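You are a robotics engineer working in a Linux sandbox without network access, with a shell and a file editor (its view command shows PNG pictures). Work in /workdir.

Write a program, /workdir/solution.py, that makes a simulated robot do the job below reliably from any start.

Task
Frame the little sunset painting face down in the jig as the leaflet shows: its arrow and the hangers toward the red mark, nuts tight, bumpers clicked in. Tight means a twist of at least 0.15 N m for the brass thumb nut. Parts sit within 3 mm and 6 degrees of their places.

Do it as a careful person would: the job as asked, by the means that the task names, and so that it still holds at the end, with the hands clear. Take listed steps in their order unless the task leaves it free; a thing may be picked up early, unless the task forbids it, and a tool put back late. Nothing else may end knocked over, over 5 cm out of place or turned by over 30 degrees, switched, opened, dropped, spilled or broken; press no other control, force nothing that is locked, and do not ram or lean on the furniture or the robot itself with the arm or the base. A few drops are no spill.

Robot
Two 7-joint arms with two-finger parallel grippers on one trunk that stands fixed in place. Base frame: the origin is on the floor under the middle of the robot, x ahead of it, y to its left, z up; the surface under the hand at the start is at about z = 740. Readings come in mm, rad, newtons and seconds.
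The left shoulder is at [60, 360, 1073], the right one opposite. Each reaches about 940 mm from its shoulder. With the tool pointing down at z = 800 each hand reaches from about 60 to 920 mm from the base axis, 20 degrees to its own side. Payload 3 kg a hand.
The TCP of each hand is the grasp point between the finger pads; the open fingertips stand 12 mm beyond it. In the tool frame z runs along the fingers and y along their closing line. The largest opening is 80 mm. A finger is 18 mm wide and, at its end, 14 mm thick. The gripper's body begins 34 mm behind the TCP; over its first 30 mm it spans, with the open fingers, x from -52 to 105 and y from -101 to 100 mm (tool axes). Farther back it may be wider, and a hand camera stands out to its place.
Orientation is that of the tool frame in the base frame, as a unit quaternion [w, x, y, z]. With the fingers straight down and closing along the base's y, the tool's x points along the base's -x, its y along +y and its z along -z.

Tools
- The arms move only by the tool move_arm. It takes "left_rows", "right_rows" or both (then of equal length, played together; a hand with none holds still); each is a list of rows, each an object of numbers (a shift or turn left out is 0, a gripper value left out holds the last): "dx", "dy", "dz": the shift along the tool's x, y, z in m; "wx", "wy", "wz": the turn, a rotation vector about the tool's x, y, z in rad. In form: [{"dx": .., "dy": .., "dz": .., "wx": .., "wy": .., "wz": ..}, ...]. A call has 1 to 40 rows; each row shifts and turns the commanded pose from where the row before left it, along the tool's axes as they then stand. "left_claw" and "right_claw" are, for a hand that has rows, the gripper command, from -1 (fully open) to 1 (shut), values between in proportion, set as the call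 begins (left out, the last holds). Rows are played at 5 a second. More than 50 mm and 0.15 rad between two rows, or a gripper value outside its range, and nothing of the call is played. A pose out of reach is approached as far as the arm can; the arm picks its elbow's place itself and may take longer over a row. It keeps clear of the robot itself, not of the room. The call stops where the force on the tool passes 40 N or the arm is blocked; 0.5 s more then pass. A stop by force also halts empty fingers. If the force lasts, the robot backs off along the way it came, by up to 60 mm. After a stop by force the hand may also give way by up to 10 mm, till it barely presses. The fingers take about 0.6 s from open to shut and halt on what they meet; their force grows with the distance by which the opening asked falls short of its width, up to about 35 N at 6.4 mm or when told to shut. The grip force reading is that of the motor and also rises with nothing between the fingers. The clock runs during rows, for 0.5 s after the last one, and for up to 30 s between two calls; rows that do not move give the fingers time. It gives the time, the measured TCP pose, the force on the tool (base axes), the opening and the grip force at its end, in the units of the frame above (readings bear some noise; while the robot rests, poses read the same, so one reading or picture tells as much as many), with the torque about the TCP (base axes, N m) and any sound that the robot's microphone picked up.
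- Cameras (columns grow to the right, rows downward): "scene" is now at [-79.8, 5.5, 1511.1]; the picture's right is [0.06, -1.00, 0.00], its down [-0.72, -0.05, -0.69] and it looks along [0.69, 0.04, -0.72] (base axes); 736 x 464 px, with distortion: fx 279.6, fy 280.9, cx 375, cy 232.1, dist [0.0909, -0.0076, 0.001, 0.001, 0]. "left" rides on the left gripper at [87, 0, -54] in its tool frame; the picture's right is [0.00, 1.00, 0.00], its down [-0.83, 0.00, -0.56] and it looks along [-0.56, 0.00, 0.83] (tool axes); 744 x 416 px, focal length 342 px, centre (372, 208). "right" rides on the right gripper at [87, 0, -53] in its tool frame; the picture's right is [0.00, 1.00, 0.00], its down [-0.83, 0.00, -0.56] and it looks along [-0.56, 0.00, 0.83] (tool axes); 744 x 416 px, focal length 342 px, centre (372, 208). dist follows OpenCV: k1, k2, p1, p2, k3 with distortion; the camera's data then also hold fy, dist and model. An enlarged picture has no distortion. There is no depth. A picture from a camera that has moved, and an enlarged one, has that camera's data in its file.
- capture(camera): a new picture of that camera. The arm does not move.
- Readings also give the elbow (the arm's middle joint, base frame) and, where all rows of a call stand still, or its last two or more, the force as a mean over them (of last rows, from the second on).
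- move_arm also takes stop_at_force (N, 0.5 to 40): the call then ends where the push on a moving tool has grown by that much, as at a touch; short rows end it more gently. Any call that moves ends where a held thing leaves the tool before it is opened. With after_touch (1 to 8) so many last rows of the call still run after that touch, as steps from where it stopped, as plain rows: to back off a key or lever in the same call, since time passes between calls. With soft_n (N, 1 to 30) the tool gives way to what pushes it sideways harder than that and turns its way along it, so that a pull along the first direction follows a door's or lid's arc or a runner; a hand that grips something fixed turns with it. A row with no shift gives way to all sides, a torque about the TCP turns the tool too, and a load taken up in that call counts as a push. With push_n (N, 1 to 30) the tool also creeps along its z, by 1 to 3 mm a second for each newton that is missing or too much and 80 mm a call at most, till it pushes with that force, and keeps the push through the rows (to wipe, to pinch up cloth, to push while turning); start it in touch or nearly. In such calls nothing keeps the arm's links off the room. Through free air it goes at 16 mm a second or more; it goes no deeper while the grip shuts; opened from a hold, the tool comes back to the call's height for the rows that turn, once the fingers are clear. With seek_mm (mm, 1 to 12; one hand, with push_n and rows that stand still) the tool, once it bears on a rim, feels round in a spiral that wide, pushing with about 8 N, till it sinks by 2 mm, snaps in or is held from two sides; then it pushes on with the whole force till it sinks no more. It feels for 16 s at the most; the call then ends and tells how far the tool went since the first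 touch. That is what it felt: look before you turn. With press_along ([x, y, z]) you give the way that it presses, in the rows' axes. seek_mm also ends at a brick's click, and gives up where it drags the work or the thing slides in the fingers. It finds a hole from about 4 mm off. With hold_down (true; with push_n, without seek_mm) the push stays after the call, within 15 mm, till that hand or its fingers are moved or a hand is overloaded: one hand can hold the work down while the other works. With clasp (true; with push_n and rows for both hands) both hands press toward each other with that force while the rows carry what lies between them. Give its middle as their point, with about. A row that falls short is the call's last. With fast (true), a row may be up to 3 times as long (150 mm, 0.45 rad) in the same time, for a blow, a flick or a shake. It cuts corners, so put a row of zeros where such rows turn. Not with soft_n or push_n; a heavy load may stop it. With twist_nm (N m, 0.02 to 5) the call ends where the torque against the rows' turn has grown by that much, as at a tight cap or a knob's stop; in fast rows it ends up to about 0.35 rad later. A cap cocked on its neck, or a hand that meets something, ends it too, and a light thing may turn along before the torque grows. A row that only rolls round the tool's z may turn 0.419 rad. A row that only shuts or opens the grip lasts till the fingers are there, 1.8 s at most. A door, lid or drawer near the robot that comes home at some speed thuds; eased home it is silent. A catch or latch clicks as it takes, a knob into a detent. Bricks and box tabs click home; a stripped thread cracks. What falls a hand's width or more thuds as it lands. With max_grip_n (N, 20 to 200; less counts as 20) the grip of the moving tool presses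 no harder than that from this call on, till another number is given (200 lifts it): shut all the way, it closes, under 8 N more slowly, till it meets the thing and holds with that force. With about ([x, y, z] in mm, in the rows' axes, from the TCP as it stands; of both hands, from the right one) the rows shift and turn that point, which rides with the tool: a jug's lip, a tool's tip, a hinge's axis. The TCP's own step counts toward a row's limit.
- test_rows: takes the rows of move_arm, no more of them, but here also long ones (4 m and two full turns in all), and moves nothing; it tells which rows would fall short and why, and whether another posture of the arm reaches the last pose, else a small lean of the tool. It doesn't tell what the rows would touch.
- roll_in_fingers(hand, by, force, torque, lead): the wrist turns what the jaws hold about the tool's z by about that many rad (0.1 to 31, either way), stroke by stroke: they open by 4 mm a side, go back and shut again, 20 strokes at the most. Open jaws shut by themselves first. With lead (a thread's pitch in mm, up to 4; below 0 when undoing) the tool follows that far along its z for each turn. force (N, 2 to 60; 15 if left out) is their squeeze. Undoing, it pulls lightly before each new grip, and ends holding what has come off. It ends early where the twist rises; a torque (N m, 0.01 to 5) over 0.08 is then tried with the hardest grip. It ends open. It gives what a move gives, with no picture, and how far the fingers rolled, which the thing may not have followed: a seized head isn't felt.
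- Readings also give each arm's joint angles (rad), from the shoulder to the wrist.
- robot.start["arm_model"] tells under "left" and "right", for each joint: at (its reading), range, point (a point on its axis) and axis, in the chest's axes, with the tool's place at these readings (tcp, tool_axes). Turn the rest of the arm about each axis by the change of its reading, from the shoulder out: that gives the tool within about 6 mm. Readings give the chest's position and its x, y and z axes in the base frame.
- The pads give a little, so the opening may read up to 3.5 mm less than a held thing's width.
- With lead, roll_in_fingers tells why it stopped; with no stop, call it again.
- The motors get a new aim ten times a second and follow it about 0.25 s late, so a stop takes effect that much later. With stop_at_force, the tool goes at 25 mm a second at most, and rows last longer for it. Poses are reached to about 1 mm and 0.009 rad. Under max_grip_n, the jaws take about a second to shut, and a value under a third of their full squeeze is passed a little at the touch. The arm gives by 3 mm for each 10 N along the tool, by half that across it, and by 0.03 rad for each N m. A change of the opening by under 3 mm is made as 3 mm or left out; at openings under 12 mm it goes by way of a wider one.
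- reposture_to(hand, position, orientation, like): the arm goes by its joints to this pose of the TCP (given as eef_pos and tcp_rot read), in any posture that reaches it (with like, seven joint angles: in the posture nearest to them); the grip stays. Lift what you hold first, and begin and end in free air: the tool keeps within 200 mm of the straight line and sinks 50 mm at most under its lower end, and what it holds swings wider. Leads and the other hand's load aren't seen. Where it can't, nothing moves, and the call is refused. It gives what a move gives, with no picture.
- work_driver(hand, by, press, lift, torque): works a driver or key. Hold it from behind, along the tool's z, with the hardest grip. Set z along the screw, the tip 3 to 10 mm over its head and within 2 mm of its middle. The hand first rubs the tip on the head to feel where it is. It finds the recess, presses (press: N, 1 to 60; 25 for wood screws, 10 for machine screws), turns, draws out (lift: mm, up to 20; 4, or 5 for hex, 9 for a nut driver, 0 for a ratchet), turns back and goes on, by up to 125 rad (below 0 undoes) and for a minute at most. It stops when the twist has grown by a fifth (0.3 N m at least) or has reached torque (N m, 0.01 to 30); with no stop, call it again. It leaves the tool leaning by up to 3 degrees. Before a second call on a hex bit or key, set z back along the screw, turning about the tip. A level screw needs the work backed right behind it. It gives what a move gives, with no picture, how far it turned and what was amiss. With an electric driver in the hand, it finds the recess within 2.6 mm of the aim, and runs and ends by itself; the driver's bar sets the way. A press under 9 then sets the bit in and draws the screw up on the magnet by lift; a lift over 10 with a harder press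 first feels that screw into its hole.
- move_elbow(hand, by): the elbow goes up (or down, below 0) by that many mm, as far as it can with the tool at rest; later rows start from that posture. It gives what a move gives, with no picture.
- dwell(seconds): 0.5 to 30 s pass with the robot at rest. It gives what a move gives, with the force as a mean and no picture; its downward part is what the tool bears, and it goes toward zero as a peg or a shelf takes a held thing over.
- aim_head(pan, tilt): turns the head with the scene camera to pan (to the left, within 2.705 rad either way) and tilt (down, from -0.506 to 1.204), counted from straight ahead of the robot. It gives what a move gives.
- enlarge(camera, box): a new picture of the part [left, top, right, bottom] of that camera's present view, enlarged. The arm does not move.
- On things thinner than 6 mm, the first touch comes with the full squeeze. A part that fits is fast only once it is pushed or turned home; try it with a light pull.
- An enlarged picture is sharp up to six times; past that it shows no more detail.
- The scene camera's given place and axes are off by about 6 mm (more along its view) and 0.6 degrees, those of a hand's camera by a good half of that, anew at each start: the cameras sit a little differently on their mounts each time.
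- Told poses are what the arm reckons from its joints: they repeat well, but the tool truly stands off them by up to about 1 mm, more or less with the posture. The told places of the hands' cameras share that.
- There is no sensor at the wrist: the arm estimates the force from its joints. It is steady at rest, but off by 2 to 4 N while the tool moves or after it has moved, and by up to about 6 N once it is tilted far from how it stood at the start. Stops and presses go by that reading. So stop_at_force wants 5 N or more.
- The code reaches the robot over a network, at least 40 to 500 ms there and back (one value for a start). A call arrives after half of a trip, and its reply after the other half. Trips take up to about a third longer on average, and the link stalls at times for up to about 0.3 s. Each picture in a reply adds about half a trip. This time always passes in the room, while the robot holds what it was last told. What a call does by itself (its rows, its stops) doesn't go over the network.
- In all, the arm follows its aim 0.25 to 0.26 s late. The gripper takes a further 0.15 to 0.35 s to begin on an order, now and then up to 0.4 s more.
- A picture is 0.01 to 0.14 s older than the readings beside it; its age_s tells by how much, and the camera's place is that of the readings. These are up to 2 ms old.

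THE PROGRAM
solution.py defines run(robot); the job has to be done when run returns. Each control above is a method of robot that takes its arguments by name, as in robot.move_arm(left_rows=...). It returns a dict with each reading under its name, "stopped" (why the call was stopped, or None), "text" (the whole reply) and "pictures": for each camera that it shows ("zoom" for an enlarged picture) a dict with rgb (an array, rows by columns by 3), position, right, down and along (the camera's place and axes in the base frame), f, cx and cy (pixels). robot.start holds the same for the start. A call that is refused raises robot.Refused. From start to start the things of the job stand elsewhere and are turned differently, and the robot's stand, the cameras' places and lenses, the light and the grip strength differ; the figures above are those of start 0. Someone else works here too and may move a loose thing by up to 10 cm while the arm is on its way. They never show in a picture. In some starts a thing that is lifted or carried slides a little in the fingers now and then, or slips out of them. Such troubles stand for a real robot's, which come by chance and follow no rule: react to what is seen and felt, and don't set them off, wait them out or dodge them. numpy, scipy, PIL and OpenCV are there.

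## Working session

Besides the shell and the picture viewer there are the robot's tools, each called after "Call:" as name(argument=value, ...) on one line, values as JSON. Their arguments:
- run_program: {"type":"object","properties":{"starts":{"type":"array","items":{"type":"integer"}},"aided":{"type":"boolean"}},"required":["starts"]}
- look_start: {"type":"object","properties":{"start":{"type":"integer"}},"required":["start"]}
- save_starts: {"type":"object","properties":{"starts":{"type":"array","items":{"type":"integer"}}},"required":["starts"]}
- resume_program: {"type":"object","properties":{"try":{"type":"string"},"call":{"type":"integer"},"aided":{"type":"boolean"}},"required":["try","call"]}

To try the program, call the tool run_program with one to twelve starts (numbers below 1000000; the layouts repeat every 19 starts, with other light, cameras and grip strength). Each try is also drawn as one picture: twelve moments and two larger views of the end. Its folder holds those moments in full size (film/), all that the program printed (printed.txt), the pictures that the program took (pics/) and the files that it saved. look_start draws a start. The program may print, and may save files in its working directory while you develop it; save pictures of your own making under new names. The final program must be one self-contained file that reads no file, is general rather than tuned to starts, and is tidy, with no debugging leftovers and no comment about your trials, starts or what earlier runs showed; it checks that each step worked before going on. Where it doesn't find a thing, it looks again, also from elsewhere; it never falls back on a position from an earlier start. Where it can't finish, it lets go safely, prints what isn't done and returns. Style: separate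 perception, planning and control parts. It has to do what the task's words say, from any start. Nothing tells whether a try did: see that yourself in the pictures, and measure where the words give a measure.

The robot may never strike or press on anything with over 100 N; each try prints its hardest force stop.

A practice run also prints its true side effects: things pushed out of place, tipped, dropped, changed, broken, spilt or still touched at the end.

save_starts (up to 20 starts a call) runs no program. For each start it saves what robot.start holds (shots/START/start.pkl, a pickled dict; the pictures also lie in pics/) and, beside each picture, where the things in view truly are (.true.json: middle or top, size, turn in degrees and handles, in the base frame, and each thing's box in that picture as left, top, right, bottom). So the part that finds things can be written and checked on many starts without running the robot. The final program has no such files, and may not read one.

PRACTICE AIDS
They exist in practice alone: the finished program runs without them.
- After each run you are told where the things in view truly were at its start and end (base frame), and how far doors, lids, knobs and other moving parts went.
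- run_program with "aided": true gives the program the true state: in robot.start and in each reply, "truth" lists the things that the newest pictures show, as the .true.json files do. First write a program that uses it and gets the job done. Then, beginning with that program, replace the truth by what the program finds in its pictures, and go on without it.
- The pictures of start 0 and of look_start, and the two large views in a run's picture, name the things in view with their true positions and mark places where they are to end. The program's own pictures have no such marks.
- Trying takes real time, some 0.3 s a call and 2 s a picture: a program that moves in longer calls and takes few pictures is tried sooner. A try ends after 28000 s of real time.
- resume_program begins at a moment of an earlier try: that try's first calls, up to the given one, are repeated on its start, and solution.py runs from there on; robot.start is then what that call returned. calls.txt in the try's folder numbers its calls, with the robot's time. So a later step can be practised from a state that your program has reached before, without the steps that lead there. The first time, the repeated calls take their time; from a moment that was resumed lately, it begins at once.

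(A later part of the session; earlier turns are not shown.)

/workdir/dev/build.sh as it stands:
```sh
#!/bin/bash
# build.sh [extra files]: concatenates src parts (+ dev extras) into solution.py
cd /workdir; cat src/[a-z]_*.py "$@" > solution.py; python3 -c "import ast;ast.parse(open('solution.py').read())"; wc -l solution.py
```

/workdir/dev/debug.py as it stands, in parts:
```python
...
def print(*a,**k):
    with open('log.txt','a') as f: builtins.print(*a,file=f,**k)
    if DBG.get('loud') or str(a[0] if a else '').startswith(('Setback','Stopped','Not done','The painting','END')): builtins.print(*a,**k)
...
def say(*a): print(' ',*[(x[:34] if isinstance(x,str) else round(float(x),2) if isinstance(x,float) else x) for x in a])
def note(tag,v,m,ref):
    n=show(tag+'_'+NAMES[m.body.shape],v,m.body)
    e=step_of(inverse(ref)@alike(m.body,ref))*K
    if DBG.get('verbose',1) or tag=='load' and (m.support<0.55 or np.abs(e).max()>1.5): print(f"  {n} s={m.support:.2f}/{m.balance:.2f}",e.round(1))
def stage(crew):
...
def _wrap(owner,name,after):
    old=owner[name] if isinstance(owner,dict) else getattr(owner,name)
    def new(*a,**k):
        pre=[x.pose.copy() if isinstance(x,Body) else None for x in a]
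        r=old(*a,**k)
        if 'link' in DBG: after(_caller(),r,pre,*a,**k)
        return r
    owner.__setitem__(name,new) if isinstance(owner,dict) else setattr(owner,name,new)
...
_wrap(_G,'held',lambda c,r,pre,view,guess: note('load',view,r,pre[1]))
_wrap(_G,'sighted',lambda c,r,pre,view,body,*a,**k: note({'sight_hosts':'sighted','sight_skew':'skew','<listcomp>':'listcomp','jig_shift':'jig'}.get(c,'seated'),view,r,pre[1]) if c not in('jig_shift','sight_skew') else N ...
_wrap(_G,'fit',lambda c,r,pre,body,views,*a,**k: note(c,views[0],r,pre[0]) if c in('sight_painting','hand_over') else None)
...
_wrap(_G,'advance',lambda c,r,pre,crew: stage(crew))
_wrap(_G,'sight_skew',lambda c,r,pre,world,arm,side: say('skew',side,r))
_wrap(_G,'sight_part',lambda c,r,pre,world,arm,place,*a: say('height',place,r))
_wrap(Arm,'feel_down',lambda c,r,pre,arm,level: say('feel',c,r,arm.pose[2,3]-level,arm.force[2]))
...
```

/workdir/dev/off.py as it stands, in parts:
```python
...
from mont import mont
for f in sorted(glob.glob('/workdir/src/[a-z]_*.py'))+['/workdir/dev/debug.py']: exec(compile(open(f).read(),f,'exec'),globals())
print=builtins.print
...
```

```bash
cd /workdir && cat src/h_plan.py
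```

```text
# =============================================================================
# Planning: how to take hold of a part, and where to put it down.
# =============================================================================

@dataclass(eq=False)
class Grip:
    """The tool's pose in a part's frame, and the width of the part between the pads."""
    tool: np.ndarray
    width: float
    cost: float = 0.0


@dataclass(eq=False)
class Plan:
    """Which arm takes a part and how, and where it goes. Without a place, it is only put down elsewhere."""
    part: Part
    arm: object
    grip: Grip
    opening: float
    place: tuple = None
    goal: np.ndarray = None


@dataclass(eq=False)
class Drag:
    """Which arm draws a part along the ground, from which pose of the tool, and which way. With no opening
    the shut fingertips rest on the part. Otherwise they come down beside it, and pinch it as it lies."""
    part: Part
    arm: object
    tool: np.ndarray
    opening: float
    way: np.ndarray


def leaning(yaw, lean):
    """The tool pointing down, but leaning so that its camera rises."""
    return turn(Z, yaw) @ turn(Y, lean) @ DOWN


def grips_from_above(tip, yaws, width, cost=0.0):
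    """Grips with the middle of the fingertips at a point of the part."""
    return [Grip(shift(*tip) @ shift(z=6 * abs(math.sin(math.radians(lean)))) @ leaning(yaw, lean)
                 @ shift(z=-FINGER_TIP), width, cost + abs(lean) / 15)
            for yaw in yaws for lean in (0, -12, 12, -24, 24)]


# The grips with which a part can be built in.
GRIPS = {
    **{bar: [grip for x in (0, -30, 30, -55, 55) if abs(x) < bar.high[0] - 55
             for grip in grips_from_above((x, BAR_WIDTH / 2, 7), (0, 180), BAR_WIDTH, abs(x) / 20)] for bar in BARS},
    PEG: grips_from_above((0, 0, -0.5), (0, 180), 10.5) + grips_from_above((0, 0, -0.5), (90, 270), 22, 3),
    CLIP: grips_from_above((2, 0, 0), (0, 180), 14) + grips_from_above((2, 0, 1), (0, 180), 14, 2),
    NUT: grips_from_above((0, 0, 3), range(0, 360, 30), 21.8),
    PAINTING: grips_from_above((0, 0, 6.5), (0, 180), CROSSBAR),
    BUMPER: grips_from_above((0, 0, 1), range(0, 360, 30), 14),
}
# The lines along which the fingers can close on a part: a point, the direction, the width and a cost.
HANDLES = {
    **{bar: [((x, BAR_WIDTH / 2, 13), Y, BAR_WIDTH, abs(x) / 20) for x in (0, -30, 30, -50, 50)] for bar in BARS},
    PEG: [((0, 0, 0), X, 22, 0), ((0, 0, 0), Y, 10.5, 0.5), ((0, 0, 0), Z, 13, 0)],
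    CLIP: [((x, 0, 2.85), Y, 14, abs(x - 2) / 15) for x in (2, 17, -9)]
          + [((4.3, 0, 2.85), X, 42, 0.5), ((6, 0, 2.85), Z, 5.7, 1)],
    NUT: [((0, 0, 5.5), Z, 11, 2)],
    BUMPER: [((0, 0, 0), Z, 17, 1)],
}
LEANS = (0, -7, 7, -14, 14, -24, 24, 36, 46)
LEAN_LIMITS = (-32, 46)  # beyond these the camera or the hand's body meets the table


def handles(part):
    found = list(HANDLES.get(part.shape, ()))
    if part.shape in ROUND:
        up = part.pose[2, :3]
        yaws = range(0, 180, 30) if abs(up[2]) > 0.97 else [heading(up) + 90]
        middle = (0, 0, 7.1 if part.shape is NUT else 0)
        found += [(middle, turn(Z, yaw)[:3, 0], 2 * part.shape.high[0], 0) for yaw in yaws]
    return found


def lowest(shape, pose):
    return carry(pose, shape.corners)[:, 2].min()


def loose_grips(part):
    """The grips with which a part can be lifted as it lies."""
    grips = []
    for point, axis, width, cost in handles(part):
        point, line = carry(part.pose, point), part.pose[:3, :3] @ axis
        highest = point[2] + (1.5 if part.shape is PEG else -1)
        if abs(line[2]) < 0.2:
            highest, line = highest - abs(line[2]) * width / 2, unit(line * (1, 1, 0))
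        for y, lean in itertools.product((line, -line) if abs(line[2]) < 0.35 else (), LEANS):
            z = unit(y * y[2] - Z)
            tool = from_axes(np.cross(y, z), y, z, point) @ turn(Y, lean) @ shift(z=-3)
            tips = lowest(finger_shape(round(width + 7)), tool)
            least = max(0.0, lowest(part.shape, part.pose) + 1.3 - tips)
            grips += [Grip(inverse(part.pose) @ raised(tool, least + more), width, cost + abs(lean) / 25 + more / 3)
                      for more in np.arange(0, 8, 1.5) if tips + least + more < highest + 1.5 * (more == 0)]
    return grips


def opening_for(world, part, grip):
    """How far the fingers can be open on their way down to a grip, or None if they cannot get there."""
    for spare in (12, 7):
        if world.admits(part.pose @ grip.tool, grip.width + spare, part):
            return grip.width + spare
    return None


def habit(arm, tools):
    """A cost that keeps a new plan near the one that an arm is following, and off those that went wrong."""
    return np.array([0.3 * min(1.0, angle_apart(tool, arm.pose) / 20) + 0.3 * arm.parked
                     + sum(distance(tool, bad) < 12 and angle_apart(tool, bad) < 18 for bad in arm.mishaps)
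                     for tool in tools])


def upright(part):
    """Whether a part stands as it is built in, but for its heading."""
    _, lack, angle = stance(part)
    return lack == 0 and angle < 15


def plan_direct(world, arms, part, places):
    """A grip with which one arm can both take a part and build it in at one of the places."""
    if not upright(part):
        return None
    if part.pose[2, 2] < 0:
        part.pose = part.pose @ turn(X, 180)
    spins = range(0, 360, 30) if part.shape in ROUND else (0, 180) if part.shape is PEG else (0,)
    ends = [(place, world.goal(place) @ turn(Z, spin)) for place in places for spin in spins]
    grips = GRIPS[part.shape]
    picks = np.array([part.pose @ grip.tool for grip in grips])
    costs = []
    for arm in arms:
        pick = arm.chain.solve(picks)[1] + [grip.cost for grip in grips] + habit(arm, picks)
        seat = arm.chain.solve([goal @ grip.tool for grip in grips for _, goal in ends])[1]
        costs.append(pick[:, None] + 2 * seat.reshape(len(grips), -1))
    costs, openings = np.array(costs), {}
    for a, g, e in zip(*np.unravel_index(np.argsort(costs, axis=None), costs.shape)):
        if costs[a, g, e] > 12:
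            break
        if g not in openings:
            openings[g] = opening_for(world, part, grips[g])
        if openings[g] and world.admits(raised(ends[e][1] @ grips[g].tool, 8), grips[g].width + 8, part):
            return Plan(part, arms[a], grips[g], openings[g], *ends[e])
    return None


def rests(shape, grip):
    """The ways to put down a part in a grip: the quarter turns that it then lacks,
    the tool's lean, and the angle by which the part has to settle by itself."""
    for up, lack in stances(shape, np.cross(grip.tool[:3, 1], Z)):
        x, y, z = up @ grip.tool[:3, :3]
        needed = math.degrees(math.atan2(x, -z))
        lean = float(np.clip(needed, *LEAN_LIMITS))
        if abs(y) < 0.25 and abs(needed - lean) < 15:
            yield lack, lean, abs(needed - lean)


def pick_options(world, arms, part):
    """The ways to lift a part and put it down again, the best first: the quarter turns
    that it then lacks, a plan without a goal, and the tool's lean at the end."""
    grips, options, openings = loose_grips(part), [], {}
    picks = [part.pose @ grip.tool for grip in grips]
    for arm in arms if grips else ():
        for grip, strain in zip(grips, arm.chain.solve(picks)[1] + habit(arm, picks)):
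            options += [(20 * lack + settling / 4 + abs(lean) / 40 + grip.cost + strain, lack, arm, grip, lean)
                        for lack, lean, settling in rests(part.shape, grip) if strain < 9]
    for _, lack, arm, grip, lean in sorted(options, key=lambda option: option[0]):
        if grip not in openings:
            openings[grip] = opening_for(world, part, grip)
        if openings[grip]:
            yield lack, Plan(part, arm, grip, openings[grip]), lean


def landings(world, plan, lean, spots):
    """The poses in which a plan's arm can let its part go at the spots, the best first.
    spots are pairs of a point and a cost."""
    part, grip = plan.part, plan.grip
    goal = set_down(part.shape, leaning(0, lean) @ inverse(grip.tool), (0, 0, 0.3)).pose
    goal = raised(goal, max(0.0, 1.3 - lowest(finger_shape(round(grip.width)), goal @ grip.tool)))
    goals = [shift(*point) @ turn(Z, yaw) @ goal for point, _ in spots for yaw in range(0, 360, 30)]
    if goals:
        costs = plan.arm.chain.solve(np.array(goals) @ grip.tool)[1] + np.repeat([cost for _, cost in spots], 12)
        for k in np.argsort(costs):
            if (costs[k] < 14 and world.admits(goals[k] @ grip.tool, grip.width + 14, part)
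                    and world.clearance(Body(part.shape, raised(goals[k], 8)), part) > 6):
                yield goals[k], spots[k // 12][0]


def rated_spots(world, part, takers):
    """The free spots, each with a cost that is low if it is roomy, near and easy for one of the takers."""
    spots = world.free_spots(part, hook_room(world))
    if not spots:
        return []
    tools = [shift(*point + 15 * Z) @ leaning(yaw, 0) for point, _ in spots for yaw in (-60, 0, 60)]
    strains = np.min([arm.chain.solve(tools)[1].reshape(-1, 3).min(1) for arm in takers], axis=0)
    return [(point, min(strain, 6) + max(0, 55 - room) / 12 + np.linalg.norm(point - part.middle) / 400)
            for (point, room), strain in zip(spots, strains)]


@contextlib.contextmanager
def supposing(part, pose):
    """Lets the planning try out a part at another pose."""
    before, part.pose = part.pose, pose
    try:
        yield
    finally:
        part.pose = before


def plan_shift(world, arms, part, places=None):
    """A way to put a part down at a free spot, as nearly upright as can be. If it is
    due at one of the places, it has to be a step nearer to that from there."""
    def leads_on(goal, ground, lack):
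        with supposing(part, laid_flat(Body(part.shape, goal), ground).pose):
            if lack:
                return next(pick_options(world, arms, part), (lack,))[0] < lack
            return plan_direct(world, arms, part, places) is not None

    seats = [world.goal(place) @ shift(z=15) @ leaning(yaw, 0) for place in places or () for yaw in range(0, 360, 90)]
    takers = [arm for arm in arms if seats and arm.chain.solve(seats)[1].min() < 4] or arms
    spots, tried = rated_spots(world, part, takers), collections.Counter()
    for lack, plan, lean in pick_options(world, arms, part):
        tried[plan.arm, lack] += 1
        if tried[plan.arm, lack] <= 2:
            for goal, point in itertools.islice(landings(world, plan, lean, spots), 12):
                if not places or leads_on(goal, point[2], lack):
                    plan.goal = goal
                    return plan
    return None


def plan_room(world, arms, part):
    """A move that takes away a neighbour that keeps the fingers from a part."""
    gaps = {other: part.clearance(other, 60) for other in world.loose
            if other is not part and other.certain and other.shape in HANDLES}
    for other in sorted((other for other in gaps if gaps[other] < 60), key=gaps.get):
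        with supposing(other, raised(other.pose, -200)):
            helps = any(pick_options(world, arms, part))
        plan = helps and plan_shift(world, arms, other)
        if plan:
            return plan
    return None


def tips_at(point, attitude):
    """The tool's pose with the lowest edges of the fingertips at a point."""
    corners = carry(attitude, finger_shape(0).corners)
    return shift(*point - corners[corners[:, 2] < corners[:, 2].min() + 0.01].mean(0)) @ attitude


def touches(world, arms, part):
    """The arms, poses and openings with which the fingertips can rest on a part or straddle it, the best first."""
    options = []
    spots = [part.middle] + [carry(part.pose, (x, 0, 2.85)) for x in (-8, 16) if part.shape is CLIP]
    for yaw, lean, aside, spot in itertools.product(range(0, 360, 30), (0, -7, 7, -14, 14, -24, 24), (0, -9, 9), spots):
        top = np.r_[spot[:2], ground_under(spot + 30 * Z, [part], world.table)]
        cost = 2 * (part.shape in ROUND) + abs(lean) / 15 + abs(aside) / 6 + np.linalg.norm(spot - part.middle) / 10
        options.append((cost, tips_at(top, leaning(yaw, lean)) @ shift(y=aside), 0))
    foot = np.r_[part.middle[:2], ground_under(part.middle, world.bodies(part), world.table)]
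    for yaw, lean in itertools.product(range(0, 360, 10), LEANS):
        tool = tips_at(foot + 1.8 * Z, leaning(yaw, lean))
        width = 2 * np.abs(carry(inverse(tool), part.corners)[:, 1]).max()
        options.append((1 + abs(lean) / 40 + width / 25, tool, width + 10))
    tools = [tool for _, tool, _ in options]
    strains = {arm: arm.chain.solve(tools)[1] + habit(arm, tools) for arm in arms}
    rated = [(cost + strain, arm, tool, opening) for arm in arms
             for (cost, tool, opening), strain in zip(options, strains[arm]) if strain < 9]
    for _, arm, tool, opening in sorted(rated, key=lambda option: option[0]):
        fingers = Body(finger_shape(round(opening)), tool)
        if fingers.clearance(part) > -2 and world.admits(raised(tool, -1), opening, part):
            yield arm, tool, opening


def drag_ways(world, arms, part, pinched):
    """The ways along which a part can slide into the open: first those that end where it can be gripped."""
    others = [body for body in world.bodies(part) if body.clearance(part, 140) < 140]
    ground = ground_under(part.middle, others, world.table)
    walls = [Solid(np.vstack([corners, corners - 100 * Z])) for body in others for solid in body.shape.solids
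             for corners in [carry(body.pose, solid.corners)] if corners[:, 2].max() > ground + 2]
    feelers, turns, options = carry(part.pose, part.shape.feelers), range(0, 360, 15), []
    if part.shape in ROUND and stance(part)[1] == 1 and not pinched:
        turns = heading(part.pose[:3, 2]) + np.array([-15, 0, 15, 165, 180, 195])
    for degrees, length in itertools.product(turns, (20, 35, 55, 80, 110)):
        way = length * turn(Z, degrees)[:3, 0]
        end = part.middle + way
        gaps = [min([24] + [wall.gap(feelers + k * way).min() for wall in walls])
                for k in np.linspace(0, 1, length // 5)]
        level = np.ptp([ground, *ground_under(end + ring(circle(part.shape.radius), 0), others, world.table)]) < 2
        if min(gaps) >= min(gaps[0], 2) - 0.5 and level and world.top.gap(end[None])[0] < 0:
            stretch = min(np.linalg.norm((end - arm.chain.points[0])[:2]) for arm in arms)
            options.append((length / 8 - gaps[-1] + max(0, stretch - 740), way))
    ways = [way for _, way in sorted(options, key=lambda option: option[0])[:20]]
    for way in ways:
        with supposing(part, laid_flat(Body(part.shape, shift(*way) @ part.pose), ground).pose):
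            good = any(pick_options(world, arms, part))
        if good:
            yield way
    yield from ways


def plan_drag(world, arms, part):
    """A way to draw a small part into the open."""
    holds = collections.defaultdict(list)
    for arm, tool, opening in itertools.islice(touches(world, arms, part), 30) if part.shape in LIES else ():
        holds[opening > 0].append((arm, tool, opening))
    for pinched in holds:
        for way in drag_ways(world, arms, part, pinched):
            for arm, tool, opening in holds[pinched]:
                path = [shift(*way * k - Z) @ tool for k in (0.25, 0.5, 0.75, 1)]
                if (all(world.admits(pose, opening, part, heights=(0, 25)) for pose in path)
                        and arm.chain.solve(path)[1].max() < 9):
                    return Drag(part, arm, tool, opening, way)
    return None


def plan_for(world, arms, parts, places=None):
    """The next move that brings one of the parts to one of the places, or nearer to it.
    Without places, the move that gets it out of the way."""
    parts = sorted(parts, key=lambda part: (part.failures, part.middle[1]))
    plans = itertools.chain((plan_direct(world, arms, part, places) for part in parts if places),
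                            (plan_shift(world, arms, part, places) for part in parts),
                            (plan_room(world, arms, part) for part in parts),
                            (plan_drag(world, arms, part) for part in parts))
    plan = next(filter(None, plans), None)
    if plan is None:
        parts[0].failures += 1
        raise Setback(f"neither hand gets at the {NAMES[parts[0].shape]}", parts[0].middle)
    return plan


def plan_upright(world, arms, point, opening, *but):
    """The arm and the pose with which the tool stands upright at a point most easily."""
    tools = [shift(*point) @ leaning(yaw, 0) for yaw in range(0, 360, 30)]
    options = [(cost, arm, tool) for arm in arms
               for cost, tool in zip(arm.chain.solve(tools)[1] + habit(arm, tools), tools) if np.isfinite(cost)]
    for _, arm, tool in sorted(options, key=lambda option: option[0]):
        if world.admits(raised(tool, 3), opening, *but):
            return arm, tool
    raise Setback("neither hand gets at the frame", point)


def sight(target, span, yaw, lean):
    """The tool's pose from which its camera looks at a target, leaning from the vertical."""
    camera = leaning(yaw, angle_between(CAMERA[:3, 2], Z) - lean) @ CAMERA
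    return placed(camera, target) @ shift(z=-span) @ inverse(CAMERA)


def plan_sight(world, arms, target, span, ways):
    """The arm and pose that look at a target most easily. ways are triples of yaw, lean and cost."""
    tools = [sight(target, span, yaw, lean) for yaw, lean, _ in ways]
    options = []
    for arm in arms:
        joints, strain = arm.chain.solve(tools)
        costs = strain + [cost for *_, cost in ways] + 0.1 * np.abs(joints - arm.joints).max(1)
        options += [(cost, arm, tool) for cost, tool in zip(costs, tools) if np.isfinite(cost)]
    for _, arm, tool in sorted(options, key=lambda option: option[0]):
        if world is None or world.clearance(Body(PALM, tool), beyond=30) >= 30:
            return arm, tool
    return None, None


def from_above(yaw):
    return [(yaw, lean, (lean / 15) ** 2) for lean in range(-30, 31, 10)]


def slanting(yaw, lean):
    return [(yaw + turned, lean + more, abs(turned) / 20 + more / 10)
            for turned in (-20, 0, 20) for more in (0, 10, 20)]


# The painting lies face up on its rack. One hand hooks a finger under its end, tips it up,
# grips it and holds it out. The other takes it by the crossbar on its back.

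def pitched(pitch):
    """The tool pointing along x and pitched down, with one finger above the other."""
    along, _, up = turn(Y, pitch)[:3, :3].T
    return from_axes(np.cross(up, along), up, along)


def hook_path(painting, aside):
    """The tool's poses that put the lower finger under the painting's right end, and tip it up."""
    inward = painting.pose[:3, 1] * np.sign(painting.pose[1, 1])
    edge = (shift(*painting.pose[:3, 3] - PAINTING_THICKNESS * Z) @ turn(Z, heading(inward))
            @ shift(-PAINTING_HALF[1], aside))
    pivot, depth, steep, flat = PAINTING_HALF[1] + 46.7, 10.0, 48.0, 26.0

    def tool(tilt, pitch, below=0.0, back=0.0):
        prop = carry(shift(pivot) @ turn(Y, tilt), (depth - back - pivot, 0, -below))
        return edge @ shift(*prop) @ pitched(pitch) @ shift(0, 40, 6.5)

    return ([tool(0, steep, -22, 50), tool(0, steep, 3, depth + 4), tool(0, steep, 3)]
            + [tool(11 * k, steep + (flat - steep) * k) for k in np.linspace(0, 1, 5)])


def hook_bodies(painting, aside):
    return [Body(shape, tool) for tool in hook_path(painting, aside) for shape in (finger_shape(80), PALM)]


def hook_room(world):
    """The space that is to be kept free for taking the painting off its rack."""
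    return [body for part in world.loose if part.shape is PAINTING and not upright(part)
            for body in hook_bodies(part, 0)]


def plan_hook(world, arms, painting):
    """The arm that hooks the painting, how far aside from the middle of its end, and the parts in the way."""
    options = []
    for arm, aside in itertools.product(arms, (0, -15, 15, -30, 30)):
        strain = arm.chain.solve(hook_path(painting, aside))[1].max()
        touched = [other for other in world.bodies(painting) if np.isfinite(strain)
                   and min(body.clearance(other, 5) for body in hook_bodies(painting, aside)) < 3]
        if np.isfinite(strain) and all(other in world.loose for other in touched):
            options.append((strain + abs(aside) / 15 + 4 * len(touched), arm, aside, touched))
    return min(options, key=lambda option: option[0])[1:] if options else None


def plan_handover(world, giver, taker):
    """Where one arm holds the painting out, and the grip with which the other takes it."""
    tools = np.array([shift(x, 0, world.table + 280) @ turn(Z, yaw) @ pitched(pitch) @ turn(Z, 180)
                      for x in (500, 600, 700) for yaw in (-30, 0, 30, 45, 60) for pitch in (30, 45)])
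    joints, strain = giver.chain.solve(tools)
    strain = strain + 0.5 * np.abs(joints - giver.joints).max(1)
    options = []
    for grip in GRIPS[PAINTING]:
        seat = taker.chain.solve([world.goal(("painting", 0)) @ grip.tool])[1][0]
        costs = strain + grip.cost + 2 * seat + np.maximum(
            *(taker.chain.solve(tools @ giver.load.pose @ grip.tool @ shift(z=-back))[1] for back in (0, 100)))
        options.append((costs.min(), tools[costs.argmin()], grip))
    return min(options, key=lambda option: option[0])[1:]
```

```bash
cd /workdir && python3 - <<'E'
s=open('/workdir/dev/debug.py').read()
s=s.replace("'inspect':'skew'","'sight_skew':'skew','<listcomp>':'listcomp'")
s=s.replace("if c!='jig_shift' else None)","if c not in('jig_shift','sight_skew') else None)")
s=s.replace("_wrap(_G,'sight_part'","_wrap(_G,'sight_skew',lambda c,r,pre,world,arm,side: say('skew',side,r))\n_wrap(_G,'sight_part'")
s=s.replace('print(f"  {n} s={m.support:.2f}",e.round(1))','print(f"  {n} s={m.support:.2f}/{m.balance:.2f}",e.round(1))')
open('/workdir/dev/debug.py','w').write(s)
E
python3 --version; dev/build.sh && python3 dev/lint.py; awk 'length>120' solution.py | head; dev/build.sh dev/debug.py; cat dev/dry.py | head -30
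```

```text
Python 3.13.15
2953 solution.py
undefined []
unused member Arm ROW_MM
unused global run
long fit 35
lines 2954 over120 []
3 blanks []
3058 solution.py
exec(open('/workdir/dev/off.py').read())
def dry(s):
    crew=restore(f'/workdir/dev/stock/{s}.pkl'); w=crew.world; log=[]; t0=time.time()
    for a in crew.arms: a.mishaps=[]
    for sh in LIES:
        for p in sorted([p for p in w.loose if p.shape is sh and p.certain],key=lambda p:-p.support)[KIT[sh]:]: p.support=0.5
    for p in w.loose:
        if p.shape in LIES and p.certain and p.views: p.pose=grounded(Match(p,p.support,1,1,np.array([p.support])),p.views,w.bodies(p),w.table).body.pose
    w.span_table()
    def co(crew,plan):
        p=plan.part
        if isinstance(plan,Drag):
            log.append(f"<DRAG {NAMES[p.shape]} {plan.way[:2].round()} {plan.arm.side[0]} lean{angle_between(plan.tool[:3,2],-Z):.0f} o{plan.opening:.0f}>"); b=Body(p.shape,shift(*plan.way)@p.pose); p.pose=laid_flat(b,ground_under(b.middle,w.bodies(p),w.table)).pose; return
        if plan.place: w.loose.remove(p); w.built[plan.place]=Body(p.shape,plan.goal); w.fast.add(plan.place); log.append(NAMES[p.shape][0]+plan.arm.side[0])
        else:
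            b=Body(p.shape,plan.goal); log.append(f"<{NAMES[p.shape]}{stance(p)[1]}.{stance(p)[2]:.0f}{plan.arm.side[0]}>"); p.pose=laid_flat(b,ground_under(b.middle,w.bodies(p),w.table)).pose
        if plan.place and p.shape in PROUD:
            b=w.built[plan.place]; plan_upright(w,crew.arms,b.middle+(b.shape.high[2]+FINGER_TIP)*Z if p.shape is not NUT else b.pose[:3,3]+15.5*Z,33 if p.shape is NUT else 0,b)
    def fp(crew,painting):
        hook=plan_hook(w,crew.arms,painting)
        if hook is None: raise Setback('no hook')
        if hook[2]: return co(crew,plan_for(w,crew.arms,hook[2]))
        w.loose.remove(painting); w.built['painting',0]=Body(PAINTING,w.goal(('painting',0))); log.append(f'PAINT{hook[0].side[0]}{hook[1]}')
    globals().update(carry_out=co,lift_painting=fp,search=lambda *a:False); DBG['sb']=0
    try:
        for _ in range(60):
            if not advance(crew): break
        else: log.append('LOOP')
    except (Setback,Stuck) as e: log.append(f'FAIL {e} {getattr(e,"point",None)}')
    print(s,f"{time.time()-t0:.0f}s",' '.join(log),flush=True)
```

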